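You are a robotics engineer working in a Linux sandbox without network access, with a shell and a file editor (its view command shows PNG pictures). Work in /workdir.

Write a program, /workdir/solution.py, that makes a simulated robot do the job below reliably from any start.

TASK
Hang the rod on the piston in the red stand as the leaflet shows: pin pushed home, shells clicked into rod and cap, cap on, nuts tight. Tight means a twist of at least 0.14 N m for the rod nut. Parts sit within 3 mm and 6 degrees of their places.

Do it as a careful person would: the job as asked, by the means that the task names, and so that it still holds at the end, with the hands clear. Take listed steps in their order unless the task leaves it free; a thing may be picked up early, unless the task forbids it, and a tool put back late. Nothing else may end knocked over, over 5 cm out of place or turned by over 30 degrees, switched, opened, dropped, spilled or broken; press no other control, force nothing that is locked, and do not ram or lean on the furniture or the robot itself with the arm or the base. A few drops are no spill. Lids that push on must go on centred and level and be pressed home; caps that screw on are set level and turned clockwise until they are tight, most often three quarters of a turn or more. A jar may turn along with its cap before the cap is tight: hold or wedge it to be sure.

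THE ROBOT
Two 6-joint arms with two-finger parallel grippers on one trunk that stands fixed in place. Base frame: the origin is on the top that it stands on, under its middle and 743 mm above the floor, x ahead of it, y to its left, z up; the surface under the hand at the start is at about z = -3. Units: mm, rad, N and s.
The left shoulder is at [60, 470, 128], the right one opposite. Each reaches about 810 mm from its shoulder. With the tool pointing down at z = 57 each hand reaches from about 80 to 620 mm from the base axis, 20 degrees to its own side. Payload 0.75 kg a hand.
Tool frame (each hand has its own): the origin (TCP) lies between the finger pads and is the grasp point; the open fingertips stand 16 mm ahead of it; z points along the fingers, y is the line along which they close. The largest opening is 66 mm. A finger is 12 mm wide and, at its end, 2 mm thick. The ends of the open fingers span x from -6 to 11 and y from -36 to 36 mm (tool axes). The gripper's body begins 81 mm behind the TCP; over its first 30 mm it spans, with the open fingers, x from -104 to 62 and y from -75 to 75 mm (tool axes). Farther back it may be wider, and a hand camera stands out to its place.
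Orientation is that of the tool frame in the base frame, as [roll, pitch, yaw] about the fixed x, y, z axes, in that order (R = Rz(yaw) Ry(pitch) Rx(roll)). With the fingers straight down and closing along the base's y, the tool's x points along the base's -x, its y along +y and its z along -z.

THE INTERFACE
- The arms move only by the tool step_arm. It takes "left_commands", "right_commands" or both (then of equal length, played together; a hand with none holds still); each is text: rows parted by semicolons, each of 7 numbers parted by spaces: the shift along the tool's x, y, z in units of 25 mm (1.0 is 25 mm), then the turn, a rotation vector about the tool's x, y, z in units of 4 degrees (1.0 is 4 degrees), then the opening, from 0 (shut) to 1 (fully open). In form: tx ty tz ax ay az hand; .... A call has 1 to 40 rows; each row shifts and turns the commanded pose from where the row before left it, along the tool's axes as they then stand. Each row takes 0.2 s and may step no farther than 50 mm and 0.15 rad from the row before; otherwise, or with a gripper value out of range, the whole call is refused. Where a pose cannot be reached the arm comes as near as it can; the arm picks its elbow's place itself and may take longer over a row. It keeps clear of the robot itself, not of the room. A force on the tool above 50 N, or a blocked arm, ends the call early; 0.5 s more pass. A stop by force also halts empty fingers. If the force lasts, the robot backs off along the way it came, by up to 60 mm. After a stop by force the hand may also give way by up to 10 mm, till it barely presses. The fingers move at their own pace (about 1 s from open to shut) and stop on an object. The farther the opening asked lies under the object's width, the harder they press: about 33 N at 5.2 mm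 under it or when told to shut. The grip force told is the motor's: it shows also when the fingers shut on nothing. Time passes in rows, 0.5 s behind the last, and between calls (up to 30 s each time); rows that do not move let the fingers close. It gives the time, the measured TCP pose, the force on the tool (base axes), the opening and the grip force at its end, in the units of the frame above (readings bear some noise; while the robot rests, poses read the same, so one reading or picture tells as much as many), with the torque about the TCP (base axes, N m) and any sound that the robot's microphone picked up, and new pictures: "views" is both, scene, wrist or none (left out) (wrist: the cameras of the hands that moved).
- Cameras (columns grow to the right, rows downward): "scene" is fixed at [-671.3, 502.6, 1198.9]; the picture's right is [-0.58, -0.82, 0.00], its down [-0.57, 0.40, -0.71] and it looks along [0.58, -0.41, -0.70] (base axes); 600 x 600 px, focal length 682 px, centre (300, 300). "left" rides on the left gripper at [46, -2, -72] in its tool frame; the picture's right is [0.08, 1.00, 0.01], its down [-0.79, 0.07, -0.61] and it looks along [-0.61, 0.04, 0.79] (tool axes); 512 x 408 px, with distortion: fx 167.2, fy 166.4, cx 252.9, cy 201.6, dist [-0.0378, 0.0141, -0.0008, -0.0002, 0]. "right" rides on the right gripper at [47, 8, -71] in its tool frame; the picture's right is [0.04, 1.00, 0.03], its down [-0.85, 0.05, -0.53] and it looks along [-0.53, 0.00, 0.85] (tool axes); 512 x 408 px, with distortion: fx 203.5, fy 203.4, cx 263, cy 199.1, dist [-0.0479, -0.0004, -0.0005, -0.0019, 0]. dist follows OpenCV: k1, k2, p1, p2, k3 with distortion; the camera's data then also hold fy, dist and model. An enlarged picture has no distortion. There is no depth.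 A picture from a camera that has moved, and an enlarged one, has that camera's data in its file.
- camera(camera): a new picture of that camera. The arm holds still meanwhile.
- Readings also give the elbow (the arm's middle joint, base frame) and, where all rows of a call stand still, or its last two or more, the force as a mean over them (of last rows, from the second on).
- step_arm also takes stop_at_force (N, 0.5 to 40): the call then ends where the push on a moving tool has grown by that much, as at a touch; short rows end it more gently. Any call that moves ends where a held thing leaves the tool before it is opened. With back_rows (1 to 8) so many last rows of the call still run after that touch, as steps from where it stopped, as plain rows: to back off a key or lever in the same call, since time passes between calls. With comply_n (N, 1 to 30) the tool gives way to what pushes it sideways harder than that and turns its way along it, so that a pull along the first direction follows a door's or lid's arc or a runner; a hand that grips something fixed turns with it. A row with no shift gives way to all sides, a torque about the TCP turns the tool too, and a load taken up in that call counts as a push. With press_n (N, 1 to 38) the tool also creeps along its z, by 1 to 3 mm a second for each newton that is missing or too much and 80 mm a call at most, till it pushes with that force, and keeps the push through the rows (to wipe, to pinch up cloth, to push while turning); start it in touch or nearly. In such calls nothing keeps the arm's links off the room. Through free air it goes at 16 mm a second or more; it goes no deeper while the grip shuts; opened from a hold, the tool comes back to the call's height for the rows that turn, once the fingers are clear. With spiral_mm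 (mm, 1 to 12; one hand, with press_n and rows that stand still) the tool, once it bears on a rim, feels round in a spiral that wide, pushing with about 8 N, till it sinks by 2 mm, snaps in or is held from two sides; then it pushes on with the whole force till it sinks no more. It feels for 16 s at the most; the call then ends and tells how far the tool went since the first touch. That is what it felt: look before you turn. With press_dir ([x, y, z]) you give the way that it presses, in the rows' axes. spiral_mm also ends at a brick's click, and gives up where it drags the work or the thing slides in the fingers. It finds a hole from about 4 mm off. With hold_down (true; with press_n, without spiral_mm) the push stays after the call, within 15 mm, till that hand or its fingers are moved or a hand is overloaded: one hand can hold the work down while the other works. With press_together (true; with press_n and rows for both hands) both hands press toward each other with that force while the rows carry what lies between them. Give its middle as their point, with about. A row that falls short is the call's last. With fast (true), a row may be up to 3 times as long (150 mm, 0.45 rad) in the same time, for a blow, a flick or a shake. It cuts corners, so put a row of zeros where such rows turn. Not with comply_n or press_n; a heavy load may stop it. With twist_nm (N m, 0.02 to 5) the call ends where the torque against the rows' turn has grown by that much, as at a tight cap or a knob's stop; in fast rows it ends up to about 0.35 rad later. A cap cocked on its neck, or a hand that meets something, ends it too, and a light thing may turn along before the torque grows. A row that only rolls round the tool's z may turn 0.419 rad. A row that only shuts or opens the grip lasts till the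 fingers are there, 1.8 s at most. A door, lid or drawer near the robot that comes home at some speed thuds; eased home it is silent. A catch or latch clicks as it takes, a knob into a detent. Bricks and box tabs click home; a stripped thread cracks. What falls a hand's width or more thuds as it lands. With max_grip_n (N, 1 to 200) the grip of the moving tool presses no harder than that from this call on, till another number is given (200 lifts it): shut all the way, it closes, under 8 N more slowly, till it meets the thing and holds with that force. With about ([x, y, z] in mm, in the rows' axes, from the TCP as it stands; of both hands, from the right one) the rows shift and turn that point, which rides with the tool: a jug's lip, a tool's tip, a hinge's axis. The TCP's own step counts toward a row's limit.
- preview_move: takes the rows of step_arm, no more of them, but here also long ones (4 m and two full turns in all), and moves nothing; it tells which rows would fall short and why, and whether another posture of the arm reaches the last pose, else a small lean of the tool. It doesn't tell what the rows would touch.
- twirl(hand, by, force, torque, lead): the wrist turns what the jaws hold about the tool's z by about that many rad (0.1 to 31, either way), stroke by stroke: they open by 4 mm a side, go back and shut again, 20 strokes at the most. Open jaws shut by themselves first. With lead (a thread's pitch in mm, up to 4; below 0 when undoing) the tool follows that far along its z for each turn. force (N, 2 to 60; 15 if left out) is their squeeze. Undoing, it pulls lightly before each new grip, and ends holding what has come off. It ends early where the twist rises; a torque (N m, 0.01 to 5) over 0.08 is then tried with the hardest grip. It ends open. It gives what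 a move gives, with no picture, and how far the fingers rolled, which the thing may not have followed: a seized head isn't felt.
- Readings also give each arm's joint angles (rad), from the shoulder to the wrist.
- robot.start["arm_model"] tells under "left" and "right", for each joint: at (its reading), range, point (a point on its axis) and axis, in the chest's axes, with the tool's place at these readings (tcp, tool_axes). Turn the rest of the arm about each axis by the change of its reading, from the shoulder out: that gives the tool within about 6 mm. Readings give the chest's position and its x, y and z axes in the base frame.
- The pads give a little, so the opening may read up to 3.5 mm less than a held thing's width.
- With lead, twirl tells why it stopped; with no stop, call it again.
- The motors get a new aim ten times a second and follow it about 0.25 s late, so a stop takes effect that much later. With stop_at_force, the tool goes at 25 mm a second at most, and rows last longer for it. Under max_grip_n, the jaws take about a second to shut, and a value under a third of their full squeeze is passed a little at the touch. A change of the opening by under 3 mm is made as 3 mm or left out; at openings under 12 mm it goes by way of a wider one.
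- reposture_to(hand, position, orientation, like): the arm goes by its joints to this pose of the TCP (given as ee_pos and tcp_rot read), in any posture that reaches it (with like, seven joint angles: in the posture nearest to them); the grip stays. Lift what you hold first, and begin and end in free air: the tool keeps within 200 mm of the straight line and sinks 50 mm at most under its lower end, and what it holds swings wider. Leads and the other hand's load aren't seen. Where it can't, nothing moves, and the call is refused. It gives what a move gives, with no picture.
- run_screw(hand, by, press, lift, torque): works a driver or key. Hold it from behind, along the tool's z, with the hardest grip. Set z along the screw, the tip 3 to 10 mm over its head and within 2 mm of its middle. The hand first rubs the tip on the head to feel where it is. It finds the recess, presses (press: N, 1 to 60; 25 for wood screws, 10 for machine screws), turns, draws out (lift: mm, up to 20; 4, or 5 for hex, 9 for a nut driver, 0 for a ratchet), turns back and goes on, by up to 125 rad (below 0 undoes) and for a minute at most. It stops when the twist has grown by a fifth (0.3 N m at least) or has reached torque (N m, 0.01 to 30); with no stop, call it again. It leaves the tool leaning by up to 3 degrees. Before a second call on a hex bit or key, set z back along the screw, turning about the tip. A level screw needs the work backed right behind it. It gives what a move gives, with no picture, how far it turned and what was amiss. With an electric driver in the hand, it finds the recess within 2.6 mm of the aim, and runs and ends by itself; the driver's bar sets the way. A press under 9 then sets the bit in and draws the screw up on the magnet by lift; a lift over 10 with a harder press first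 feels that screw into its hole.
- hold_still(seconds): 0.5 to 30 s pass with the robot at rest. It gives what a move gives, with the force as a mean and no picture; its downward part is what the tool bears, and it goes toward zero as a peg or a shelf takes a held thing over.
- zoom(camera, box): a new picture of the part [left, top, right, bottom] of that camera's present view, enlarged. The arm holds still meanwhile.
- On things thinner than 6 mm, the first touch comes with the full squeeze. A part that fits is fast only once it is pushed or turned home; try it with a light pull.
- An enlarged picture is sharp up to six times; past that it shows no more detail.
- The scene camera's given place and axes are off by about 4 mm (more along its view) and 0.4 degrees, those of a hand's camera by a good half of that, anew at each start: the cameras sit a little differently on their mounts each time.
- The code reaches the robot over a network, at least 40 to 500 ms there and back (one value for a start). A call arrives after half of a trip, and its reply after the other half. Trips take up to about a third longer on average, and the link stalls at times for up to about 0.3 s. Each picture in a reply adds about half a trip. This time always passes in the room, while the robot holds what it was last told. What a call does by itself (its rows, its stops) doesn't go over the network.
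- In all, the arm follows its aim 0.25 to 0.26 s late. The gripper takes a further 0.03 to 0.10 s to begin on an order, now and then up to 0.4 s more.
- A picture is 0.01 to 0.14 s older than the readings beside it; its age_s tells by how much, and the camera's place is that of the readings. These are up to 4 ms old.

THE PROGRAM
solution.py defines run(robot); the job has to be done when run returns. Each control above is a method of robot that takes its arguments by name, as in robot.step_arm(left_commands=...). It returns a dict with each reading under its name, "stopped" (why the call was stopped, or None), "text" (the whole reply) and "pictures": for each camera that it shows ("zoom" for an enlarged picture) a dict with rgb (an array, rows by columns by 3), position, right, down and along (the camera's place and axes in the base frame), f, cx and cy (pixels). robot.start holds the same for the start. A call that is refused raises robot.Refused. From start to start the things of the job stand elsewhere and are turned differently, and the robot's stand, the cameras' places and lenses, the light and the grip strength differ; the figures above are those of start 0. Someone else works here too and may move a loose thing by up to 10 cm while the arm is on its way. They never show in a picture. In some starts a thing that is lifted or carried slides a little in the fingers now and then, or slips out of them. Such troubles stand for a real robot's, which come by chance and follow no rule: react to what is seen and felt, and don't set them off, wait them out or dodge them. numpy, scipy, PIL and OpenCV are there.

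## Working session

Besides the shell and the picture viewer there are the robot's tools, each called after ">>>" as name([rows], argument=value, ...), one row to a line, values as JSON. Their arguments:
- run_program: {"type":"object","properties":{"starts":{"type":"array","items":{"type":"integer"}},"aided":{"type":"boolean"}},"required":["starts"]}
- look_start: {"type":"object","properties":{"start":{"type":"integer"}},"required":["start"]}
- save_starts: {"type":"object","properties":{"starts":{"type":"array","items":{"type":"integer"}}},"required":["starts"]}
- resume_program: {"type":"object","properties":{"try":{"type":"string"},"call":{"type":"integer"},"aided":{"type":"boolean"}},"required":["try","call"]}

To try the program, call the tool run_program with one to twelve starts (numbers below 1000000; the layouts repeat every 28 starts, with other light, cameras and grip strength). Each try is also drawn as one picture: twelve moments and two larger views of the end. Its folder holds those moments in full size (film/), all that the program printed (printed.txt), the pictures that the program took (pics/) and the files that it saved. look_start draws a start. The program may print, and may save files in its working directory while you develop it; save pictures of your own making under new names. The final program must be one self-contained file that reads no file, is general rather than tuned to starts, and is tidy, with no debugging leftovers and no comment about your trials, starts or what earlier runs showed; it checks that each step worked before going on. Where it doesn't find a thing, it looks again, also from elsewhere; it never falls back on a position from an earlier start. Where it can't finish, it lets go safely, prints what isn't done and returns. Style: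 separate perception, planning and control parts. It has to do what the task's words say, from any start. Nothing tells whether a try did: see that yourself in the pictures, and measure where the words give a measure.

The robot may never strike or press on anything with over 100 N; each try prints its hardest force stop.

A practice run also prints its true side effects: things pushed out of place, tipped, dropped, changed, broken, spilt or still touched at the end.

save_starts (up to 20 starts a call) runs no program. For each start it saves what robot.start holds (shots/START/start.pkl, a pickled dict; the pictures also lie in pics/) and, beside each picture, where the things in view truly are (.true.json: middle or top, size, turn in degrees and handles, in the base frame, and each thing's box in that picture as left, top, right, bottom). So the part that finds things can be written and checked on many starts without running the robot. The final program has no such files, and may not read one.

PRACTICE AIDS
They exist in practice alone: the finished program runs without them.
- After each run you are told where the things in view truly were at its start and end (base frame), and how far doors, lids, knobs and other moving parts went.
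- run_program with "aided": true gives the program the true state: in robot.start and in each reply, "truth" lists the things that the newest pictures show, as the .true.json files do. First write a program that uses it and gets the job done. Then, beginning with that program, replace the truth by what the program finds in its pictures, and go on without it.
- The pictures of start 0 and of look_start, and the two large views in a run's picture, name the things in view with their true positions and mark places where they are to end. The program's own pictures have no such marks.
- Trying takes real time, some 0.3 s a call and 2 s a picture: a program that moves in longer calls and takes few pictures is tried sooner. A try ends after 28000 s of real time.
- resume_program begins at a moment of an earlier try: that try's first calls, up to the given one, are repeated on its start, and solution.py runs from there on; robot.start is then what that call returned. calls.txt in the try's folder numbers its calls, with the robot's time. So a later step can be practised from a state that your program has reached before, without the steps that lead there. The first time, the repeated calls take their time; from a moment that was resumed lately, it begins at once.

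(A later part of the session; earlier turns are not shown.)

```bash
cd /workdir && cat src/23_grasps.py src/24_planner.py src/30_arm.py src/31_hand.py
```

```text
Grasp = namedtuple('Grasp', 'T width cost')  # the tool's pose in the part's frame


def pinches(part, point, approach, closing, width, cost=0.):
    """The two grasps that put the fingertips at a point of a part, given for size 1."""
    return [Grasp(frame(approach, side * closing, np.array(point) * part.size) @ shift(-TIP), width * part.size, cost)
            for side in (1, -1)]


def all_round(part, grasps):
    """The grasps, on every side on which the part is the same."""
    return [grasp._replace(T=twin @ grasp.T) for grasp in grasps for twin in part.twins]


def leaning(axis, degrees):
    """Straight down, but turned about an axis."""
    return rot(axis, degrees * DEG) @ -EZ


def fitting_grasps(part):
    """Grasps with which a part can be put in its place."""
    if part.name == 'rod':
        groups = [pinches(part, (0, 0, 94), leaning(0, lean), EX, 20.8, lean / 40) for lean in (0, 15, 30)]
    elif part.name == 'pin':
        groups = [pinches(part, 4 * leaning(1, -lean) - 9 * EX, leaning(1, -lean), EY, 2 * PIN_RADIUS, lean / 60)
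                  for lean in (0, 10, 20, 30)]
    elif part.name == 'shell':
        groups = [pinches(part, 22.2 * leaning(0, lean), leaning(0, lean), EX, 19, lean / 10) for lean in (0, 15, 30)]
    elif part.name == 'cap':
        groups = [pinches(part, -24 * EZ, -leaning(0, lean), EX, 20.9, lean / 30) for lean in (0, 20)]
    else:
        groups = [[Grasp(frame(-EZ, EX, (4.5 * part.size + TIP[2]) * EZ), 13 * part.size, 0.)]]
    return sum(groups, [])


def lifting_grasps(part):
    """Further grasps, good for passing a part to the other hand or for putting it down anew."""
    groups = []
    if part.name == 'rod':
        groups = [pinches(part, (-3, 0, 72), leaning(1, 90 + lean), EY, 25.7, abs(lean) / 30) for lean in (0, 20, -15)]
    elif part.name == 'pin':
        groups = [pinches(part, 4 * leaning(1, lean) + 9 * EX, leaning(1, lean), EY, 2 * PIN_RADIUS) for lean in (15, 30)]
    elif part.name == 'cap':
        groups = [pinches(part, (0, 27, -17), leaning(0, lean), EX, 20.7, abs(lean) / 60) for lean in (0, -20, -40, 20)]
    return sum(groups, [])


def backed(T, distance):
    """A tool pose drawn back along the fingers."""
    return T @ shift(-distance * EZ)
Goal = namedtuple('Goal', 'T way bases')  # a part's place, the shift to where the way in begins, neighbours
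Move = namedtuple('Move', 'cost arm grasp T q')  # T: the part's pose; q: the joints where the move begins


def cheapest(moves, count=1):
    return sorted((move for move in moves if move.q is not None), key=lambda move: move.cost)[:count]


def total(moves):
    return sum(move.cost for move in moves) if moves else np.inf


class Planner:
    """Chooses hands and grasps. A plan is a list of moves; it is empty when there is no way."""

    STANDOFF = 60  # mm from which a hand comes straight at a part
    GAP = 6  # mm between each open finger and the part

    def __init__(self, cell):
        self.cell = cell
        self.random = np.random.default_rng(2)

    def takes(self, arm, part, grasps):
        """The ways to pick a part up, best first."""
        space, moves = self.cell.space(arm, [part], alone=True), []
        for grasp in grasps:
            T = part.T @ grasp.T
            if T[2, 2] < -0.5:
                poses = [backed(T, distance) for distance in (self.STANDOFF, 15, 0)]
                cost, q = space.gripping(grasp.width + 2 * self.GAP).rate(poses)
                moves.append(Move(cost + grasp.cost + 3 * abs(T[2, 1]), arm, grasp, part.T, q))
        return cheapest(moves, None)

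    def puts(self, arm, part, grasps, goal):
        """For each grasp the best way to bring a part to its goal, best first."""
        space, moves = self.cell.space(arm, [part, *goal.bases], alone=True), []
        for grasp in grasps:
            loaded = space.gripping(grasp.width + self.GAP, apply(inv(grasp.T), part.outline))
            options = []
            for T in (goal.T @ twin for twin in part.twins):
                tool = T @ grasp.T
                if tool[2, 2] < 0:
                    cost, q = loaded.rate([shift(goal.way) @ tool, shift(goal.way / 2) @ tool, tool, backed(tool, 25)])
                    options.append(Move(cost + grasp.cost, arm, grasp, T, q))
            moves += [best._replace(grasp=grasp._replace(T=twin @ grasp.T), T=best.T @ inv(twin))
                      for best in cheapest(options) for twin in part.twins]
        return cheapest(moves, None)

    def poke(self, poses, way, width, touching):
        """The best way for either hand to press with its fingertips in one of some (cost, tool pose)."""
        moves = []
        for arm in self.cell.arms:
            space = self.cell.space(arm, touching, alone=True).gripping(width)
            for extra, T in poses:
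                cost, q = space.rate([backed(shift(way) @ T, 15), shift(way) @ T, T])
                moves.append(Move(cost + extra + 0.002 * gap(arm.pose(), T)[0], arm, None, T, q))
        return cheapest(moves)

    def direct(self, part, grasps, goal):
        """The best (take, put) for one hand alone."""
        plans = []
        for arm in self.cell.arms:
            puts = self.puts(arm, part, grasps, goal)
            plans += [[take, put] for take in self.takes(arm, part, [put.grasp for put in puts])
                      for put in puts if put.grasp is take.grasp]
        return min(plans, key=total, default=[])

    def passed(self, part, goal):
        """The best (take, give, receive, put) with a pass from hand to hand."""
        pairs = []
        for giver, taker in itertools.permutations(self.cell.arms):
            takes = self.takes(giver, part, all_round(part, lifting_grasps(part)))[:12]
            puts = self.puts(taker, part, fitting_grasps(part), goal) if takes else []
            for take, put in itertools.product(takes, puts[::len(puts) // 100 * 2 + 1]):
                room = self.room_between(take, put)
                if room > 4:
                    pairs.append((take.cost + put.cost + 6 * np.exp(-room / 5), take, put))
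        pairs.sort(key=lambda pair: pair[0])
        meetings = ((take, self.meeting(part, take, put), put) for _, take, put in pairs[:40])
        return min(itertools.islice(([take, *meeting, put] for take, meeting, put in meetings if meeting), 8),
                   key=total, default=[])

    def room_between(self, *moves):
        """Clearance between two hands on one part."""
        return ball_clearance(*[placed(m.grasp.T, np.vstack([hand_balls(m.arm.cal.seat()),
                                                             finger_balls(m.grasp.width + self.GAP)])) for m in moves])

    def meeting(self, part, give, receive):
        """Where two hands with their grasps on a part can best meet: (give, receive)."""
        spaces = [self.cell.space(m.arm, alone=True, without=part).gripping(
            m.grasp.width + 2 * self.GAP, apply(inv(m.grasp.T), part.outline)) for m in (give, receive)]
        directions = [m.grasp.T[:3, 2] for m in (give, receive)]
        options = []
        for _ in range(300):
            place = self.random.uniform((120, -200, 110), (450, 200, 330))
            wanted = [unit(unit(place - m.arm.kin.shoulder) - 0.8 * EZ + 0.5 * self.random.standard_normal(3))
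                      for m in (give, receive)]
            spin = self.random.standard_normal(3)
            T = pose(Rotation.align_vectors([*wanted, spin], [*directions, EX], [1, 1, 0.05])[0].as_matrix(), place)
            T = T @ shift(-part.shape.middle)
            options.append((sum(s.least_strain(T @ m.grasp.T) for s, m in zip(spaces, (give, receive)))
                            + place[2] / 200, T))
        for cost, T in sorted(options, key=lambda option: option[0])[:40]:
            rated = [s.rate([backed(T @ m.grasp.T, d) for d in order])
                     for s, m, order in zip(spaces, (give, receive), ((0, self.STANDOFF), (self.STANDOFF, 0)))]
            if all(q is not None and s.clearance(q) > 25 for s, (_, q) in zip(spaces, rated)):
                links = [s.body(q)[1] for s, (_, q) in zip(spaces, rated)]
                if ball_clearance(*links) > 60:
                    return [m._replace(cost=cost / 2, T=T, q=q) for m, (_, q) in zip((give, receive), rated)]
        return []
# ======================================================================================
# CONTROL
# ======================================================================================

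class Link:
    """The line to the robot, with its latest readings."""

    def __init__(self, robot):
        self.robot = robot
        self.readings = robot.start
        self.clicks = 0

    def call(self, name, **arguments):
        try:
            reply = getattr(self.robot, name)(**arguments)
        except self.robot.Refused as refusal:
            raise Failed(f'the robot refused {name}: {refusal}') from refusal
        self.readings = {**self.readings, **reply}
        self.clicks += any(sound in str(reply.get('heard')) for sound in ('click', 'snap'))
        return reply


class Servo:
    """Drives one arm's soft joints, making up for their sag and friction."""

    STIFFNESS = np.array([84, 250, 250, 52, 90, 20.])  # N m per rad
    JITTER = np.array([1, 1.5, 2.5, 2, 2.5, 2]) * 1e-3

    def __init__(self, link, hand):
        self.link, self.hand = link, hand
        self.kin = Kinematics(hand, link.readings)
        self.load = (0., np.zeros(3))  # weight in N, and where it acts in the tool's frame
        self.opening = 1.
        self.command = self.q - self.sag(self.q)
        self.trust = 0.
        self.shunned = []  # postures in which something went wrong

    @property
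    def q(self):
        return self.kin.read(self.link.readings)

    @property
    def width(self):
        return self.link.readings[self.hand + '_width']

    def give(self, q, force, point, torque=(0, 0, 0)):
        """How far the joints yield to a force at a point of the tool."""
        return self.kin.jacobian(q, point).T @ np.r_[np.asarray(force) / 1000, torque] / self.STIFFNESS

    def sag(self, q):
        weight, point = self.load
        return self.kin.gravity(q) * [0, 0.0023, 0.0023, 0, 0, 0] + self.give(q, -weight * EZ, point)

    def friction(self, q):
        """How far each joint trails its aim."""
        return (np.array([4.5, 2.5, 3, 3, 3, 3]) + np.abs(self.kin.gravity(q)) * [0, 1.25, 1.25, 0, 0, 0]) * 1e-3

    def commands(self, path):
        """The commands under which the joints pass through these readings."""
        moves = np.diff([self.q, *path], axis=0)
        return [q - self.sag(q) + np.sign(move) * (self.friction(q) - self.JITTER * np.exp(-abs(move) / self.JITTER))
                for q, move in zip(path, moves)]

    def rows(self, commands):
        """The commands as (row, command) pairs, with long steps split up."""
        rows, last, before = [], self.command, self.kin.fk(self.command)
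        for command in commands:
            length, angle = gap(before, self.kin.fk(command))
            for q in np.linspace(last, command, int(max(length / 45, angle / 0.14)) + 2)[1:]:
                step = untwist(inv(before) @ self.kin.fk(q)) / np.repeat([25, 4 * DEG], 3)
                rows.append((' '.join(f'{v:.5f}' for v in (*step, self.opening)), q))
                last, before = q, self.kin.fk(q)
        return rows

    def send(self, commands, rest=1, **options):
        """Plays commands, then rests for some rows."""
        rows = self.rows(list(commands) + [commands[-1] if len(commands) else self.command] * rest)
        for i in range(0, len(rows), 40):
            text = '; '.join(row for row, _ in rows[i:i + 40])
            self.link.call('step_arm', **{self.hand + '_commands': text}, **options)
            self.command = rows[i:i + 40][-1][1]
            self.check()

    def check(self):
        """Fails if the last move ended early."""
        reply = self.link.readings
        if reply['stopped'] or 'out of reach' in reply['text']:
            self.resume()
            raise Failed(f"the {self.hand} arm stopped: {reply['stopped'] or 'out of reach'}")

    def resume(self):
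        """Goes on from where the arm is, after a move that the robot ended by itself."""
        self.command, self.trust = self.q - self.sag(self.q), 0.

    def follow(self, path, rest=1):
        """Moves through free air, and learns from where the arm ends up what it was really told."""
        self.send(self.commands(path), rest)
        self.command = self.command + (self.q - path[-1]) * (1 - self.trust)
        self.trust = 0.4

    def traverse(self, path):
        """Follows a long path; past a straight wrist the arm has to be sent by its joints."""
        for index, (straight, rows) in enumerate(itertools.groupby(path, key=lambda q: abs(q[4]) < 0.15)):
            rows = list(rows)
            if index and not straight:
                command = rows[0] - self.sag(rows[0])
                T = self.kin.fk(command)
                self.link.call('reposture_to', hand=self.hand, position=T[:3, 3].tolist(),
                               orientation=Rotation.from_matrix(T[:3, :3]).as_euler('xyz').tolist(),
                               like=np.insert(command * self.kin.sign, 2, 0).tolist())
                self.command, self.trust = command, 0.
                self.check()
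            if not straight:
                self.follow(rows)
class Arm(Servo):
    """An arm that moves its tool to true poses, and what it holds."""

    def __init__(self, link, hand):
        super().__init__(link, hand)
        self.lens = View(link.readings['pictures'][hand])
        self.cal = Calibration(self.kin, inv(self.kin.fk(self.q)) @ self.lens.told)
        self.home = np.array([0, -0.35, 1.45, 0, 1.85, 0])
        self.held, self.hold = None, None  # the part in the fingers, and its pose in the tool's frame

    def pose(self):
        return self.cal.tool(self.q)

    def camera(self):
        return self.pose() @ self.cal.seat()

    def line(self, T, step):
        """Joint readings along the straight way to a pose, in steps of so many mm."""
        start, bend = self.pose(), np.sign(self.q[4] + self.cal.error(self.q)[4])
        length, angle = gap(start, T)
        count = int(max(length, angle * 150) / step) + 1
        path = [self.cal.reading(between(start, T, (i + 1) / count), bend) for i in range(count)]
        if any(q is None for q in path) or np.abs(np.diff([self.q, *path], axis=0)).max() > 0.6:
            raise Failed(f'the {self.hand} arm cannot move straight there')
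        return path

    def slide(self, T, step=8):
        self.follow(self.line(T, step))

    def settle(self, T, point=TIP, loose=EZ, tolerance=0.35, tries=9):
        """Nudges the arm until a point of the tool is where pose T has it; the loose direction matters less."""
        for attempt in range(tries):
            now = self.pose()
            error, angle = apply(T, point) - apply(now, point), gap(now, T)[1]
            if max(norm(error - 0.6 * loose * (error @ loose)) / tolerance, angle / 0.01) < 1 + attempt / 8:
                return
            move = np.zeros(6) if angle < 0.008 else self.line(T, 1000)[-1] - self.q
            move[3:] *= abs(move[3:]) > 0.003
            J = self.kin.jacobian(self.q + self.cal.error(self.q), point)[:3]
            move[:3] = np.linalg.solve(J[:, :3], error - J[:, 3:] @ move[3:])
            move[:3] *= abs(move[:3]) * norm(J[:, :3].T) > tolerance / 2
            self.follow([self.q + move], rest=0)

    def push(self, T, direction, force, point=TIP, step=3., done=lambda: False):
        """Feeds the tool along a direction toward pose T, as long as this force brings it on.

        Returns how many mm are still missing. The arm is left pressing.
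        """
        def missing():
            return (apply(T, point) - apply(self.pose(), point)) @ direction

        effort, stalls = 0., 0
        for _ in range(60):
            before = missing()
            if before < 0.4 or done():
                break
            advance = min(before, step if effort == 0 else 2.)
            aim = shift((advance - before) * direction) @ T
            aim = between(aim, shift(advance * direction) @ self.pose(), 0.5 if effort else 0.2)
            lead = self.give(self.q, direction, point)
            softness = direction @ self.kin.jacobian(self.q, point)[:3] @ lead
            commands = self.commands(self.line(aim, 2.1))
            self.send([c + effort * lead for c in commands], rest=int(effort > 0))
            gained = before - missing()
            if gained > advance + 1.5:
                effort = max(effort - (gained - advance) / softness / 2, 0)
            elif gained < 0.4 * advance:
                stalls += effort >= force and gained < 0.3
                if stalls == 2:
                    break
                effort = min(1.4 * effort + 1.5, force)
        return missing()

    def relax(self):
        """Stops pressing."""
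        self.send(np.linspace(self.command, self.q - self.sag(self.q), 4)[1:])

    def set_fingers(self, width):
        opening = float(np.clip(width / MAX_WIDTH, 0, 1))
        if opening != self.opening:
            self.opening = opening
            self.send([], rest=3)

    def carry(self, part, hold=None):
        """Notes what the fingers hold, if anything, and how."""
        self.held, self.hold = part, hold
        self.load = (0., np.zeros(3)) if part is None else (part.weight, apply(hold, part.balance))
```

```bash
cd /workdir && cat src/32_cell.py src/33_scout.py src/34_handling.py
```

```text
class Cell:
    """The robot and what it knows of its workplace: it looks, and it moves clear of things."""

    # Poses from which the hands' cameras survey the bench: bearing toward the other arm, distance from
    # the shoulder, and the tool's lean outward, lean to the side and roll.
    SURVEY = ((15, 270, 0, 0, 0), (45, 330, 0, -15, 0), (72, 400, 8, 0, 0), (55, 400, 12, 20, 90),
              (35, 400, 18, -20, -90), (60, 330, 25, 0, 130), (65, 220, -8, 10, -45), (80, 190, -10, 0, 20))
    SAFE_HEIGHT = 335

    def __init__(self, robot):
        self.link = Link(robot)
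        self.arms = [Arm(self.link, hand) for hand in HANDS]
        self.scene = View(robot.start['pictures']['scene'])
        self.bench, self.kit = Bench(), Kit()
        self.foot = np.eye(4)  # the pose of the mast's foot

    def other(self, arm):
        return self.arms[arm is self.arms[0]]

    def things(self):
        """All that is known to stand on the bench or to be in a hand."""
        for arm in self.arms:
            if arm.held:
                arm.held.T = arm.pose() @ arm.hold
        for part in self.kit.loose:
            if part.base:
                part.T = None if part.base.T is None else part.base.T @ part.seat
        return [p for p in (self.kit.leaflet, *self.kit.fixed, *self.kit.loose) if p.T is not None]

    def space(self, arm, touching=(), alone=False, without=None):
        """The arm's surroundings; alone takes the other arm to be at home."""
        other = self.other(arm)
        things = [p for p in self.things() if p not in (arm.held, without)]
        top = [block(np.eye(4), (-900, -1500, -100), (1500, 1500, self.bench.z))]
        hard = robot_blocks(self.foot, [a.kin.shoulder for a in self.arms]) + ([] if touching else top)
        hard += [b for p in things if p not in touching for b in part_blocks(p)]
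        touched = top + [b for p in things if p in touching for b in part_blocks(p)]
        balls = Space(other, [], [], None).gripping(other.width).body(other.home if alone else other.q)
        load = apply(arm.hold, arm.held.outline) if arm.held else ()
        return Space(arm, hard, touched, np.vstack(balls)).gripping(arm.width, load)

    def travel(self, arm, q):
        """Takes an arm to some joint readings; an empty arm that is in the way goes home first."""
        other = self.other(arm)
        if not other.held and norm(other.q - other.home) > 0.1 and q is not arm.home:
            if ball_clearance(np.vstack(self.space(arm).body(q)), self.space(arm).balls) < 70:
                self.travel(other, other.home)
        if norm(q - arm.q) > 0.01:
            arm.traverse(eased(self.space(arm).route(arm.q, q)))

    def blockers(self, looker, *posture):
        """The bodies that may stand in a camera's way, as (shape, pose); posture is the looker's joints and width."""
        bodies = [(p.shape, p.T) for p in self.things()] + [(MAST, self.foot @ MAST_POSE), (MAST_FOOT, self.foot)]
        for arm in self.arms:
            q, width = posture if posture and arm is looker else (arm.q, arm.width)
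            T, points, axes = arm.kin.chain(q + arm.cal.error(q))
            bodies += [(FINGERS[side], T @ shift(side * width / 2 * EY)) for side in (-1, 1)]
            bodies += [(LINK, frame(points[i + 1] - points[i], axes[1], points[i])) for i in (1, 2)]
            if arm is not looker:
                bodies += [(PALM, T), (HAND_CAMERA, arm.camera())]
        return bodies

    def aimed(self, arm, T=None):
        """The whole view of a hand's camera, or of the scene camera, without a new picture."""
        view = copy.copy(arm.lens if arm else self.scene)
        view.T = T if T is not None else arm.camera() if arm else self.scene.T
        return view

    def picture(self, arm, points=None):
        """A new view from a hand's camera, or from the scene camera, enlarged round some points."""
        camera, whole = arm.hand if arm else 'scene', self.aimed(arm)
        if points is None:
            view = View(self.link.call('camera', camera=camera)['pictures'][camera], whole.T)
        else:
            view = View(self.link.call('zoom', camera=camera, box=whole.box(points))['pictures']['zoom'], whole.T)
        view.blockers = self.blockers(arm)
        return view

    def pictures(self, points, arms):
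        """Enlarged views of some points from these hands' cameras and from the scene camera."""
        middle = points.mean(0)
        return [self.picture(arm, points + 8 * unit(points - middle)) for arm in (*filter(None, arms), None)
                if arm is arms[0] or self.aimed(arm).holds(self.aimed(arm).project(middle))]

    def take_bearings(self, arm):
        """Improves an arm's calibration by what its camera sees of the bench."""
        view = self.picture(arm)
        information = self.bench.locate(view, 12)
        if information is not None:
            arm.cal.learn(arm.cal.camera_misfit(arm.q, view.T, information))

    def rise(self, arm):
        """Lifts a hand straight up to where nothing on the bench can be in its way."""
        T = arm.pose()
        for lean in np.arange(0, 60, 10) * DEG:
            heading = rot(2, arm.q[0])
            up = pose(heading @ rot(1, -lean) @ heading.T @ T[:3, :3], [*T[:2, 3], max(T[2, 3], self.SAFE_HEIGHT)])
            if arm.cal.reading(up) is not None:
                return arm.follow(eased([arm.q, arm.cal.reading(up)]))
        raise Failed(f'the {arm.hand} arm cannot rise')

    def find_fingertips(self, arm):
        """Learns how the camera sits on the hand from where it sees the fingers."""
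        sights = []
        for width in (25, 45, MAX_WIDTH):
            arm.set_fingers(width)
            view = self.picture(arm, apply(arm.pose(), corners((-15, -width / 2 - 14, 0), (15, width / 2 + 14, 20))))
            view.T, view.blockers = arm.cal.seat(), []
            sights.append((Shape(*[finger_solid(side, arm.width) for side in (-1, 1)]), [view]))
        tip = TIP
        for doubt in (2.5, 0.7):
            fits = [Fit(*sight, shift(tip - TIP), [doubt] * 3 + [0.004] * 3, 0.05, TIP) for sight in sights]
            tip = np.median([apply(fit.T, TIP) for fit in fits], axis=0)
        if np.median([fit.score for fit in fits]) > 0.2:
            arm.cal.learn(arm.cal.fingertip_misfit(apply(inv(arm.cal.seat()), tip)))

    def survey_poses(self, arm):
        inward = -np.sign(arm.kin.shoulder[1])
        for bearing, distance, lean, side, roll in self.SURVEY:
            heading = rot(2, inward * bearing * DEG)
            R = heading @ rot(1, np.pi - lean * DEG) @ rot(0, inward * side * DEG) @ rot(2, inward * roll * DEG)
            q = arm.kin.ik(pose(R, [*(arm.kin.shoulder + distance * heading[:, 0])[:2], self.SAFE_HEIGHT + 10]))
            if arm.kin.within_limits(q):
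                yield q

    def survey(self, arm):
        """Shows the bench to a hand's camera from several poses. Returns (joints, view, information) for each."""
        sightings = []
        for i, q in enumerate(self.survey_poses(arm)):
            arm.follow(eased([arm.q, q]))
            if i == 1:
                self.find_fingertips(arm)
            view = self.picture(arm)
            information = self.bench.locate(view, 110)
            if information is not None and np.all(np.less(gap(view.T, view.told), (100, 0.25))):
                sightings.append((arm.q, view, information))
                self.bench.views.append(view)
        arm.follow(eased([arm.q, arm.home]))
        if len(sightings) < 3:
            raise Failed(f'the {arm.hand} camera does not find itself on the bench')
        return sightings

    def calibrate(self):
        """Maps the bench and learns the arms' errors on it."""
        for arm in self.arms:
            self.rise(arm)
            arm.follow(eased([arm.q, arm.home + [0.5 * np.sign(arm.kin.shoulder[1]), 0, 0, 0, 0, 0]]))
        self.bench.z = -5.
        for x, y in itertools.product((90, 370), (-370, -70, 230)):
            self.bench.views.append(self.picture(None, corners((x - 140, y - 150, 0), (x + 140, y + 150, 0))))
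        tiles = len(self.bench.views)
        self.bench.redraw()
        sightings = {arm.cal: self.survey(arm) for arm in self.arms}
        for _ in range(2):
            self.bench.adjust(tiles)
        tie_bench_to_arms(self.bench, sightings)
        self.bench.redraw()
        self.scene.T = self.bench.views[0].T
        self.find_mast()

    def find_mast(self):
        for doubt in (6, 2):
            self.foot = Fit(MAST_FOOT, self.bench.views, self.foot, [doubt, doubt, doubt / 2, 0.001, 0.001, 0.005], 0.5).T

    def viewpoints(self, arm, point, distance, elevation, space):
        """Reachable (cost, joints) from which a hand's camera faces a point, best across the scene camera's view."""
        random = np.random.default_rng(int(self.link.readings['t']))
        aim = inv(arm.cal.seat() @ frame(arm.cal.seat()[2, :3] - 0.17 * arm.cal.seat()[0, :3], EY))
        across = unit(np.cross(EZ, self.scene.T[:3, 3] - point))
        options = []
        for _ in range(900):
            higher, further = random.normal(0, 0.25), random.uniform(1, 1.8)
            direction = rot(2, random.uniform(-np.pi, np.pi)) @ rot(1, -elevation - higher)[:, 0]
            T = frame(-direction, random.standard_normal(3), point + direction * distance * further) @ aim
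            options.append((2 * abs(higher) + 1.5 * further - 1.5 * abs(direction @ across) + space.least_strain(T), T))
        for cost, T in sorted(options, key=lambda option: option[0])[:120]:
            q = space.rate([T])[1]
            if q is not None and space.clearance(q) > 22:
                yield cost + 0.05 * np.abs(q - arm.q).sum(), q

    def face(self, arm, parts, point, distance=150, elevation=0.6, avoid=()):
        """Brings a hand's camera to where it sees some parts well, and tells whether it could.

        It keeps out of the way of the other hand, which is going to take the poses to avoid.
        """
        other, space = self.other(arm), self.space(arm).gripping(MAX_WIDTH)
        for q in (other.cal.reading(T, np.sign(other.q[4])) for T in avoid):
            space.balls = space.balls if q is None else np.vstack([space.balls, *self.space(other).body(q)])
        options = []
        for cost, q in itertools.islice(self.viewpoints(arm, point, distance, elevation, space), 12):
            view = self.aimed(arm, arm.cal.tool(q) @ arm.cal.seat())
            view.blockers = self.blockers(arm, q, MAX_WIDTH)
            for part in parts:
                seen = apply(part.T, part.shape.seen(view, part.T, 2000)[0])
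                cost -= 3 / len(parts) * np.log(1 + np.sum(norm(seen - point) < distance / 3))
            options.append((cost, q))
        if options:
            self.travel(arm, min(options, key=lambda option: option[0])[1])
            arm.set_fingers(MAX_WIDTH)
            self.take_bearings(arm)
        return bool(options)
class Scout:
    """Finds the things on the bench, and finds them again when they have gone."""

    REACH = 150  # mm round a place that one look covers

    def __init__(self, cell):
        self.cell, self.kit = cell, cell.kit

    def bodies(self, part):
        """What takes up room on the bench, besides this part."""
        cell = self.cell
        return ([(p.shape, p.T) for p in cell.things() if part not in (p, p.base)] + [(MAST_FOOT, cell.foot)]
                + [(ARM_BASE, shift([*arm.kin.shoulder[:2], 0])) for arm in cell.arms])

    def take_stock(self):
        """Finds what the views of the survey show. The stand gives the size of the whole kit."""
        kit, search = self.kit, Search(self.cell.bench, self.cell.bench.views)
        for part, whole in ((kit.stand, kit), (kit.leaflet, kit.leaflet)):
            fit = search.candidates(part, part.ways()[:1], self.bodies(part), growth=0.05)[0]
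            if fit.score < FAINT:
                raise Failed(f'the {part.name} was not found')
            part.T = fit.T
            whole.resize(whole.size * fit.size)
        for part in (kit.rod, kit.tray, kit.cradle, kit.pin_rest, kit.pin, kit.cap, *kit.shells, *kit.nuts):
            ways = part.ways(2) if part in kit.shells else part.ways()[:1 + (part is kit.pin)]
            fit = search.candidates(part, ways, self.bodies(part), count=5)[0]
            part.T = fit.T if fit.score > (FAINT if part in kit.fixed else CLEAR) else None

    def overlook(self, place):
        """Views of the bench round a place, from the scene camera and from the hands' cameras on several sides."""
        cell, area = self.cell, place + corners(*np.outer([-1, 1], [self.REACH, self.REACH, 0]))
        views, sides = [], []
        for arm in sorted(cell.arms, key=lambda arm: (bool(arm.held), norm(arm.kin.shoulder - place))):
            for _, q in cell.viewpoints(arm, place, 230, 1.1, cell.space(arm, alone=True)):
                side = unit((arm.cal.tool(q) @ arm.cal.seat())[:3, 3] - place)
                if len(sides) < 4 and all(norm(side - other) > 0.4 for other in sides):
                    with contextlib.suppress(Failed):
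                        cell.travel(arm, q)
                        cell.take_bearings(arm, wide=True)
                        views += [cell.picture(arm, area)] + [cell.picture(None, area) for _ in range(len(sides) == 0)]
                        sides.append(side)
        return views or [cell.picture(None, area)]

    def confirm(self, part, T):
        """Tests a guess in enlarged pictures."""
        views = self.cell.pictures(apply(T, part.shape.corners))
        fit = Fit(part.shape, views, T, np.maximum(lying_spread(T, 2, part.turn_doubt), [1, 1, 1, 0.08, 0.08, 0.08]), 0.6)
        return Fit(part.shape, views, fit.T, np.repeat([1, 0.05], 3), 0.6)

    def find(self, part):
        """Looks for a part round the place where it was last known to be, then all over the bench."""
        bench, near = self.cell.bench, (self.kit.stand if part.T is None else part).middle()[:2]
        grid = sorted(itertools.product((70, 280, 490), range(-440, 441, 220)), key=lambda xy: norm(xy - near))
        part.T = None
        part.mount(None)
        for xy in (near, *grid):
            place = np.array([*xy, bench.z])
            if xy is near or block_distances(np.array(part_blocks(self.kit.leaflet)), np.r_[place + 50 * EZ, 0][None]).min() > -40:
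                search = Search(bench, self.overlook(place))
                fits = search.candidates(part, part.ways(), self.bodies(part), place, self.REACH, 12)
                fits = [self.confirm(part, fit.T) for fit in fits[:3] if fit.score > FAINT]
                best = max(fits, key=lambda fit: fit.score, default=None)
                if best and best.score > CLEAR:
                    part.T = best.T
                    return
        raise Failed(f'the {part.name} was not found')
class Handler:
    """Picks parts up, passes them from hand to hand and lets them go."""

    def __init__(self, cell):
        self.cell, self.planner = cell, Planner(cell)

    def sight(self, arm, part, spread, helper=None):
        """Measures a part's pose as this hand sees it."""
        fit = Fit(part.shape, self.cell.pictures(part.corners(), [arm, helper]), part.T, spread, 0.6)
        if fit.score < 0.2:
            raise Failed(f'the {part.name} is not where it was')
        return fit.seen_by(0)

    def close_on(self, arm, part, T, grasp):
        """Shuts the fingers on a part at pose T."""
        arm.slide(backed(T @ grasp.T, 4), 6)
        arm.settle(backed(T @ grasp.T, 3), tolerance=0.7)
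        arm.push(T @ grasp.T, (T @ grasp.T)[:3, 2], 2.)
        arm.set_fingers(0)
        if not -4.5 < arm.width - grasp.width < 2:
            raise Failed(f'the fingers did not close on the {part.name}')
        off = untwist(shift(-TIP) @ inv(arm.pose()) @ T @ grasp.T @ shift(TIP)) * [1, 0, 1, 0, 1, 0]
        return shift(TIP) @ twist(off) @ shift(-TIP) @ inv(grasp.T)

    def pick(self, part, move):
        arm, grasp = move.arm, move.grasp
        self.cell.travel(arm, move.q)
        arm.set_fingers(grasp.width + 2 * Planner.GAP)
        self.cell.take_bearings(arm)
        part.T = self.sight(arm, part, part.lying_spread(3, 0.06))
        arm.slide(backed(part.T @ grasp.T, 32))
        part.T = self.sight(arm, part, part.lying_spread(1, 0.02))
        arm.carry(part, self.close_on(arm, part, part.T, grasp))
        arm.slide(shift(45 * EZ) @ arm.pose(), 6)

    def hand_over(self, part, give, receive):
        giver, taker = give.arm, receive.arm
        self.cell.travel(giver, give.q)
        taker.set_fingers(receive.grasp.width + 2 * Planner.GAP)
        self.cell.travel(taker, receive.q)
        for arm in (giver, taker):
            self.cell.take_bearings(arm)
        T = self.sight(taker, part, np.repeat([3, 0.06], 3), giver)
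        giver.carry(part, inv(giver.pose()) @ T)
        taker.slide(backed(T @ receive.grasp.T, 25))
        T = self.sight(taker, part, np.repeat([1, 0.02], 3), giver)
        taker.carry(part, self.close_on(taker, part, T, receive.grasp))
        self.let_go(giver, Planner.STANDOFF)

    def let_go(self, arm, distance=35):
        """Opens the fingers a little and draws them back."""
        arm.held.T = arm.pose() @ arm.hold
        arm.carry(None)
        arm.relax()
        arm.set_fingers(arm.width + 2 * Planner.GAP)
        arm.slide(backed(arm.pose(), distance), 6)

    def fetch(self, part, goal):
        """Gets a part into a hand that can put it in its place. Returns the move that does so."""
        plan = self.planner.direct(part, fitting_grasps(part), goal) or self.planner.passed(part, goal)
        if not plan:
            raise Failed(f'no hand can bring the {part.name} to its place')
        self.pick(part, plan[0])
        if len(plan) > 2:
            self.hand_over(part, *plan[1:3])
        return plan[-1]
```

```bash
cd /workdir && cat src/36_job.py; cat dev/e5.py dev/dbg.py dev/build.sh dev/o.sh
```

```text
class Job:
    """The leaflet's steps."""

    def __init__(self, cell):
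        self.cell, self.kit, self.hands = cell, cell.kit, Handler(cell)

    def measure_stand(self):
        """Finds the stand's exact pose and the kit's size from three sides."""
        cell, stand, views = self.cell, self.kit.stand, []
        for arm in cell.arms:
            if cell.face(arm, [stand], stand.middle(), 220, 0.8):
                views += cell.pictures(stand.corners(), [arm])[:1 if views else 2]
        for doubt in (3, 0.5):
            fit = Fit(stand.shape, views, stand.T, doubt * np.array([1, 1, 0.5, 0.001, 0.001, 0.01, 0.005]), 0.5)
            if fit.score < 0.2:
                raise Failed('the stand cannot be made out')
            stand.T = fit.T @ shift(stand.shape.middle * (1 - fit.size))
            self.kit.resize(self.kit.size * fit.size)

    def present(self, part, goal, point):
        """Brings a part to where its way in begins, with the other hand looking on at a point."""
        move = self.hands.fetch(part, goal)
        self.cell.travel(move.arm, move.q)
        self.cell.take_bearings(move.arm)
        helper = self.cell.other(move.arm)
        self.cell.face(helper, [part, goal.bases[0]], point, avoid=[move.T @ move.grasp.T])
        return move.arm, move.T

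    def align(self, arm, base, points, doubt, play=(0.1, 0.1, 0.1, 0.001, 0.001, 0.001)):
        """Measures, in views of some points, how the held part stands to the base that it goes into."""
        part = arm.held
        views = self.cell.pictures(points, [arm, self.cell.other(arm)])
        ground = Fit(base.shape, views, base.T, play, 1., pivot=(0, 0, 0))
        held = Fit(part.shape, ground.views, part.T, np.repeat([doubt, doubt / 40], 3), 0.15, apply(inv(arm.hold), TIP))
        if min(ground.score, held.score) < 0.2:
            raise Failed(f'the {part.name} cannot be seen at the {base.name}')
        base.T = ground.T
        arm.carry(part, inv(arm.pose()) @ held.T)

    def hover(self, arm, T, nose, direction):
        """Moves the held part to pose T, most exactly at its nose."""
        arm.slide(T @ inv(arm.hold), 5)
        arm.settle(T @ inv(arm.hold), apply(arm.hold, nose), direction)

    def feed(self, arm, T, nose, direction, force):
        """Pushes the held part toward pose T. Returns how many mm are missing."""
        return arm.push(T @ inv(arm.hold), direction, force, apply(arm.hold, nose))

    def hang_rod(self):
        kit, k = self.kit, self.kit.size
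        rod, bore, nose = kit.rod, kit.bore(), np.zeros(3)
        goal = Goal(bore, 95 * k * EZ, [kit.stand])
        arm, T = self.present(rod, goal, apply(bore, 50 * EZ))
        self.align(arm, kit.stand, apply(bore, corners((-40, -60, 0), (40, 60, 230))), 2)
        self.hover(arm, shift(84 * k * EZ) @ T, nose, -EZ)
        self.feed(arm, shift(35 * k * EZ) @ T, nose, -EZ, 4)
        self.align(arm, kit.stand, apply(bore, corners((-35, -40, 0), (35, 40, 160))), 1)
        self.hover(arm, shift(33 * k * EZ) @ T, nose, -EZ)
        missing = self.feed(arm, shift(-2 * EZ) @ T, nose, -EZ, 8)
        self.align(arm, kit.stand, apply(bore, corners((-35, -40, -10), (35, 40, 150))), 1)
        self.hands.let_go(arm, 90)
        Fit(rod.shape, self.cell.pictures(rod.corners(), self.cell.arms), rod.T, np.repeat([1, 0.03], 3), 0.5, nose)

    def start_pin(self):
        kit, k = self.kit, self.kit.size
        pin, bore = kit.pin, kit.bore()
        inward, travel = bore[:3, 0], (BOSS_FACE + PIN_HALF - 31) * k
        arm, T = self.present(pin, Goal(bore @ shift(-31 * k * EX), -(travel + 4) * inward, [kit.stand, kit.rod]), apply(bore, -40 * EX))
        nose, scene = PIN_HALF * k * T[:3, :3].T @ inward, apply(bore, corners((-100, -30, -25), (10, 30, 25)))
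        self.align(arm, kit.stand, scene, 2)
        self.hover(arm, shift(-(travel + 2) * inward) @ T, nose, inward)
        self.align(arm, kit.stand, scene, 0.7)
        missing = self.feed(arm, T, nose, inward, 12)
        self.align(arm, kit.stand, scene, 0.7)
        self.hands.let_go(arm)

    def drive_pin(self):
        kit, k = self.kit, self.kit.size
        pin, bore = kit.pin, kit.bore()
        inward = bore[:3, 0]
        poses = [(abs(lean - 45) / 20 + abs(roll) / 100, bore @ shift(-PIN_HALF * k * EX) @ turn(0, roll * DEG)
                  @ frame(leaning(1, -lean), side * EY, -6.5 * k * EZ) @ shift(-TIP + 5 * side * EX))
                 for roll in range(-75, 76, 15) for side in (1, -1) for lean in np.array([22, 30, 40, 50]) + 5 * side]
        way = -(5 - apply(inv(bore), pin.T[:3, 3])[0]) * inward
        move, = self.hands.planner.poke(poses, way, 0, [pin, kit.stand])
        arm = move.arm
        arm.set_fingers(0)
        self.cell.travel(arm, move.q)
        self.cell.take_bearings(arm)
        arm.slide(shift(way) @ move.T, 5)
        arm.settle(shift(way) @ move.T, loose=inward)
        arm.push(shift(2 * inward) @ move.T, inward, 9)
        Fit(pin.shape, self.cell.pictures(apply(bore, pin.shape.corners * 1.5), self.cell.arms), bore, [3, 0.2, 0.2, 0.001, 0.001, 0.001], 0.5)
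        arm.relax()
        arm.slide(backed(shift(-10 * inward) @ arm.pose(), 30))
        pin.T = bore

    def set_shell(self, shell, base, seat, height):
        k = self.kit.size
        up, nose = EZ, -SHELL_RADIUS * k * EZ
        goal = Goal(base.T @ seat, height * up, [base])
        arm, T = self.present(shell, goal, (base.T @ seat)[:3, 3])
        place = inv(base.T) @ T
        play = (0.3, 0.3, 0.2, 0.01, 0.01, 0.01)
        self.align(arm, base, apply(T, corners((-15, -40, -35), (15, 40, height))), 2, play if base is self.kit.rod else (3, 3, 1, .01, .01, .04))
        self.hover(arm, shift(22 * up) @ base.T @ place, nose, up)
        scene = apply(T, corners((-15, -40, -35), (15, 40, 33)))
        self.align(arm, base, scene, 0.7, play)
        self.hover(arm, shift(12 * up) @ base.T @ place, nose, up)
        missing = self.feed(arm, base.T @ place, nose, -up, 4)
        self.hands.let_go(arm, 70)
        shell.T = Fit(shell.shape, self.cell.pictures(scene, self.cell.arms), base.T @ place, np.repeat([1, 0.03], 3), 0.5).T

    def press_shell(self, shell, base, seat):
        k, T = self.kit.size, base.T @ seat
        poses = [(abs(lean) / 10, T @ frame(leaning(0, lean), side * EX, leaning(0, lean) * 20.1 * k) @ shift(-TIP))
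                 for side in (1, -1) for lean in (0, 10, -10)]
        move, = self.hands.planner.poke(poses, 30 * EZ, 6, [shell, base])
        arm = move.arm
        arm.set_fingers(6)
        self.cell.travel(arm, move.q)
        arm.slide(shift(5 * EZ) @ move.T, 5)
        arm.settle(shift(5 * EZ) @ move.T)
        clicks = self.cell.link.clicks
        arm.push(shift(-5 * EZ) @ move.T, -EZ, 34, done=lambda: self.cell.link.clicks > clicks)
        arm.relax()
        arm.slide(backed(arm.pose(), 60))
        scene = apply(T, corners((-15, -40, -35), (15, 40, 33)))
        ground = Fit(base.shape, self.cell.pictures(scene, self.cell.arms), base.T, np.repeat([0.5, 0.02], 3), 1.)
        shell.T = Fit(shell.shape, ground.views, ground.T @ seat, np.repeat([1, 0.03], 3), 0.15).T
        base.T = ground.T

    def rod_shell(self):
        self.set_shell(self.kit.shells[0], self.kit.rod, self.kit.big_end(), 62)

    def rod_press(self):
        self.press_shell(self.kit.shells[0], self.kit.rod, self.kit.big_end())

    def cap_shell(self):
        self.set_shell(self.kit.shells[1], self.kit.cap, np.eye(4), 40)

    def cap_press(self):
        self.press_shell(self.kit.shells[1], self.kit.cap, np.eye(4))
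        self.kit.shells[1].T = None

    def put_cap(self):
        kit, k = self.kit, self.kit.size
        cap, rod, nose = kit.cap, kit.rod, np.zeros(3)
        studs = (STUD_TOP - ROD_LENGTH) * k
        goal = Goal(rod.T @ kit.big_end() @ turn(0, np.pi), (studs + 10) * EZ, [rod, kit.shells[0]])
        arm, T = self.present(cap, goal, goal.T[:3, 3] + studs * EZ)
        place = inv(rod.T) @ T
        play = (0.3, 0.3, 0.2, 0.01, 0.01, 0.01)
        scene = apply(rod.T @ kit.big_end(), corners((-15, -42, -25), (15, 42, 70)))
        self.align(arm, rod, scene, 2, play)
        self.hover(arm, shift((studs + 3) * EZ) @ rod.T @ place, nose, EZ)
        self.align(arm, rod, scene, 0.7, play)
        self.hover(arm, shift((studs + 2) * EZ) @ rod.T @ place, nose, EZ)
        missing = self.feed(arm, shift(-2 * EZ) @ rod.T @ place, nose, -EZ, 10)
        self.align(arm, rod, scene, 0.7, play)
        self.hands.let_go(arm, 50)

    def set_nut(self):
        kit, k, side = self.kit, self.kit.size, -1
        nut, rod, nose = kit.nuts[0], kit.rod, np.zeros(3)
        side = -np.sign(rod.T[1, 1])
        goal = Goal(rod.T @ kit.stud(side, STUD_TOP - 8), 16 * EZ, [rod, kit.cap])
        arm, T = self.present(nut, goal, goal.T[:3, 3])
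        place = inv(rod.T) @ T
        play = (0.3, 0.3, 0.2, 0.01, 0.01, 0.01)
        scene = apply(goal.T, corners((-25, -25, -35), (25, 25, 32)))
        self.align(arm, rod, scene, 1.5, play)
        self.hover(arm, shift(11 * EZ) @ rod.T @ place, nose, EZ)
        self.align(arm, rod, scene, 0.6, play)
        self.hover(arm, shift(10 * EZ) @ rod.T @ place, nose, EZ)
        self.feed(arm, rod.T @ place, nose, -EZ, 4)
        self.align(arm, rod, scene, 0.6, play)

    def try_twirl(self):
        arm = next(a for a in self.cell.arms if a.held)
        for _ in range(6):
            self.cell.link.call('twirl', hand=arm.hand, by=12., force=15., torque=0.25, lead=1.25)
            self.cell.pictures(arm.held.corners(), [self.cell.other(arm)])
from dbg import *
import tr
STEPS=['cal','stand','hang_rod','start_pin','drive_pin','rod_shell','rod_press','cap_shell','cap_press','put_cap','set_nut','try_twirl']
def run(robot):
    robot=begin(robot);done=-1
    if robot.start['t']>0:
        c,name=resume(robot);done=STEPS.index(name);c=getattr(c,'cell',c)
    else: c=S['cell']=Cell(robot)
    if not hasattr(c,'foot'): c.foot=np.eye(4);c.find_mast();c.link.clicks=0;c.kit.pin.twins=Kit().pin.twins;[setattr(a,'shunned',[]) for a in c.arms]
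    j=Job(c)
    wrap_(Job,'align',lambda j,r,n,a,b,*x,**k:(log('align',a.held.name,'in',b.name,tw(inv(b.T)@a.pose()@a.hold),'w',a.width),))
    try:
        for s in STEPS[done+1:]:
            if s=='cal':
                c.calibrate();log('z',c.bench.z,len(c.bench.views));c.truth=S['all']
            elif s=='stand':
                tr.set_truth(c,c.truth,c.foot[:3,3]);T=c.kit.stand.T;j.measure_stand();log('stand',tw(inv(T)@c.kit.stand.T),c.kit.size)
            else: getattr(j,s)();rel()
            save(j,s)
    except Exception: err()
"""development hooks: logs, overlays, checkpoints"""
import sys,os,time,pickle,glob,functools,traceback
import lib
from lib import *
np.set_printoptions(precision=2,suppress=True,linewidth=200)
S=dict(n=0,calls=0,t=0,out=None,quiet=0,truth={})
def log(*a): print('[%d %.0fs c%.0f]'%(S['calls'],S['t'],time.process_time()),*[' '.join(str(x).split()) if isinstance(x,np.ndarray) else ('%.2f'%x if isinstance(x,float) else x) for x in a],file=S['out'] or sys.stdout)
def tw(T): return untwist(T)*[1,1,1,57.3,57.3,57.3]
def overlay(f,s=1.):
    ims=[]
    for e in f.searches:
        v=f.views[e.index];im=cv2.resize((255*(v.rgb/255.)**.7).astype(np.uint8),None,fx=s,fy=s,interpolation=cv2.INTER_CUBIC)
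        for (u,w),n,o in zip((e.uv+.5)*s-.5,e.normals,getattr(e,'found',e.length*0)/np.maximum(e.length,1e-3)):
            cv2.line(im,(int((u-1.5*n[1])*16),int((w+1.5*n[0])*16)),(int((u+1.5*n[1])*16),int((w-1.5*n[0])*16)),(0,255,0) if o>.4 else (255,0,255),1,cv2.LINE_AA,4)
        ims.append(im)
    ims+=[v.rgb for i,v in enumerate(f.views) if i not in [e.index for e in f.searches]]
    return np.hstack([cv2.resize(i,(i.shape[1]*410//i.shape[0],410),interpolation=cv2.INTER_AREA) for i in ims[:4]])
class Rec:
    def __init__(s,robot): s.robot=robot;s.start=robot.start;s.Refused=robot.Refused;s.f=open('log.pkl','wb');s.put('start',{},robot.start)
    def __getstate__(s): return {}
    def __setstate__(s,d): pass
    def put(s,n,k,r):
        pickle.dump((n,S['calls'],k,{a:b for a,b in r.items() if a!='pictures'}),s.f);s.f.flush();S['t']=r.get('t',S['t'])
        if r.get('pictures') and r.get('truth'): S['seen']=r['truth'];A=S.setdefault('all',[]);A+=[t for t in r['truth'] if not any(t['name']==o['name'] and norm(np.subtract(t['centre'],o['centre']))<5 for o in A)]
        x=[l for l in r['text'].split('\n') if not l.startswith(('left_','right_','chest','t:','picture','saved')) and 'joints allow' not in l and l.strip()]
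        if x and n not in('start','zoom','camera'): log('  >>',n,' | '.join(x)[:300])
    def __getattr__(s,n):
        def f(**k):
            S['calls']+=1;r=getattr(s.robot,n)(**k);s.put(n,k,r);return r
        return f
def wrap_(cls,name,after):
    f=getattr(cls,name)
    @functools.wraps(f)
    def g(self,*a,**k):
        c=S['calls'];r=f(self,*a,**k);after(self,r,S['calls']-c,*a,**k);return r
    setattr(cls,name,g)
def fit_after(f,r,n,*a,**k):
    if S['quiet']: return
    S['n']+=1;who=sys._getframe(2).f_code.co_name;c=S.get('cell');nm=[p.name for p in ([c.kit.leaflet,*c.kit.fixed,*c.kit.loose] if c else []) if p.shape is f.shape]
    log('fit%d'%S['n'],who,*nm,'sc',float(f.score),[e.count for e in f.searches],f.x[:6]*[1,1,1,57.3,57.3,57.3],'sl',np.array([norm(f.slides[e.index])*e.pixel for e in f.searches]),*(['k',float(f.size)] if abs(f.size-1)>1e-3 else []))
    if S['out'] and f.views: cv2.imwrite('fit%03d.jpg'%S['n'],overlay(f)[...,::-1])
def install():
    wrap_(Fit,'__init__',fit_after)
    wrap_(Arm,'settle',lambda a,r,n,T,point=TIP,*x,**k:log('settle',a.hand,n,'err',apply(a.pose(),point)-apply(T,point),'deg',gap(a.pose(),T)[1]*57.3))
    wrap_(Arm,'push',lambda a,r,n,T,d,f,point=TIP,*x,**k:log('push',a.hand,n,'missing',float(r),'err',apply(a.pose(),point)-apply(T,point),'deg',gap(a.pose(),T)[1]*57.3,'F',a.link.readings[a.hand+'_wrist_force']))
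    wrap_(Calibration,'learn',lambda c,r,n,m:r or log('cal rejected',c.kin.hand,m(c.x)))
    wrap_(Cell,'travel',lambda c,r,n,a,q:n and log('travel',a.hand,a.q,a.pose()[:3,3].round()))
def begin(robot):
    S['out']=open('out.txt','w',buffering=1);install();return Rec(robot)
def save(obj,name):
    for v in S['cell'].bench.views: v.cache.clear()
    pickle.dump((obj,S['calls'],S['t'],S['n']),open('ck_%s.pkl'%name,'wb'));log('CHECKPOINT',name,'call',S['calls'])
def resume(robot):
    """loads the checkpoint that was saved at this moment of an earlier try"""
    for f in sorted(glob.glob('/workdir/runs/*/ck_*.key'),reverse=True):
        t,p=pickle.load(open(f,'rb'))
        if abs(t-robot.start['t'])<3 and norm(p-np.r_[robot.start['left_ee_pos'],robot.start['right_ee_pos']])<3:
            obj,S['calls'],S['t'],S['n']=pickle.load(open(f[:-3]+'pkl','rb'));c=S['cell']=getattr(obj,'cell',obj)
            log('resumed',f,t-robot.start['t']);c.link.robot=robot;c.link.readings={**c.link.readings,**robot.start};return obj,f.split('ck_')[-1][:-4]
    raise RuntimeError('no checkpoint')
_save=save
def save(obj,name):
    r=S['cell'].link.readings;pickle.dump((r['t'],np.r_[r['left_ee_pos'],r['right_ee_pos']]),open('ck_%s.key'%name,'wb'));_save(obj,name)
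def truth(*names):
    for t in S.get('seen',[]):
        if t['name'].split()[-1] in names: log('   TRUTH',t['name'],t['centre'],t['yaw'],t['tilt'],t['foot_top_z'])
def err():
    e=sys.exc_info();log('ERROR',repr(e[1])[:200],' < '.join('%s:%d'%(f.name,f.lineno) for f in traceback.extract_tb(e[2])[::-1] if f.name!='g'))
def rel():
    ps=[t for t in S.get('seen',[])+S.get('all',[]) if t['name'].endswith('piston')]
    if ps: log('   TRUTH',' '.join('%s%s y%d t%d'%(t['name'].split()[-1],(np.subtract(t['centre'],ps[0]['centre'])).astype(int),t['yaw']-ps[0]['yaw'],t['tilt']) for t in S['seen'] if t is not ps[0] and norm(np.subtract(t['centre'],ps[0]['centre'])[:2])<70))
def load(r):
    f=open(f'/workdir/runs/{r}/log.pkl','rb');L=[]
    try:
        while 1: L.append(pickle.load(f))
    except EOFError: return L
#!/bin/bash
# usage: build.sh [experiment.py]  -> dev/lib.py (all of src) and solution.py (lib + optional experiment)
cd /workdir; python3 - "$@" <<'P'
import glob,sys
t='\n\n\n'.join(open(f).read().strip('\n') for f in sorted(glob.glob('src/*.py')))+'\n'
open('dev/lib.py','w').write(t)
if len(sys.argv)>1: t='import sys;sys.path.insert(0,"/workdir/dev")\nfrom lib import *\n'+''.join(open(f).read() for f in sys.argv[1:])
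open('solution.py','w').write(t)
P
#!/bin/bash
# o.sh RUN [from-pattern] : compact log
for d in /workdir/runs/$1*; do echo "== $(basename $d)"; sed -n "/${2:-.}/,\$p" $d/out.txt | grep -v -E "${3:-travel|find_finger}" | cut -c1-${4:-170}; done
```

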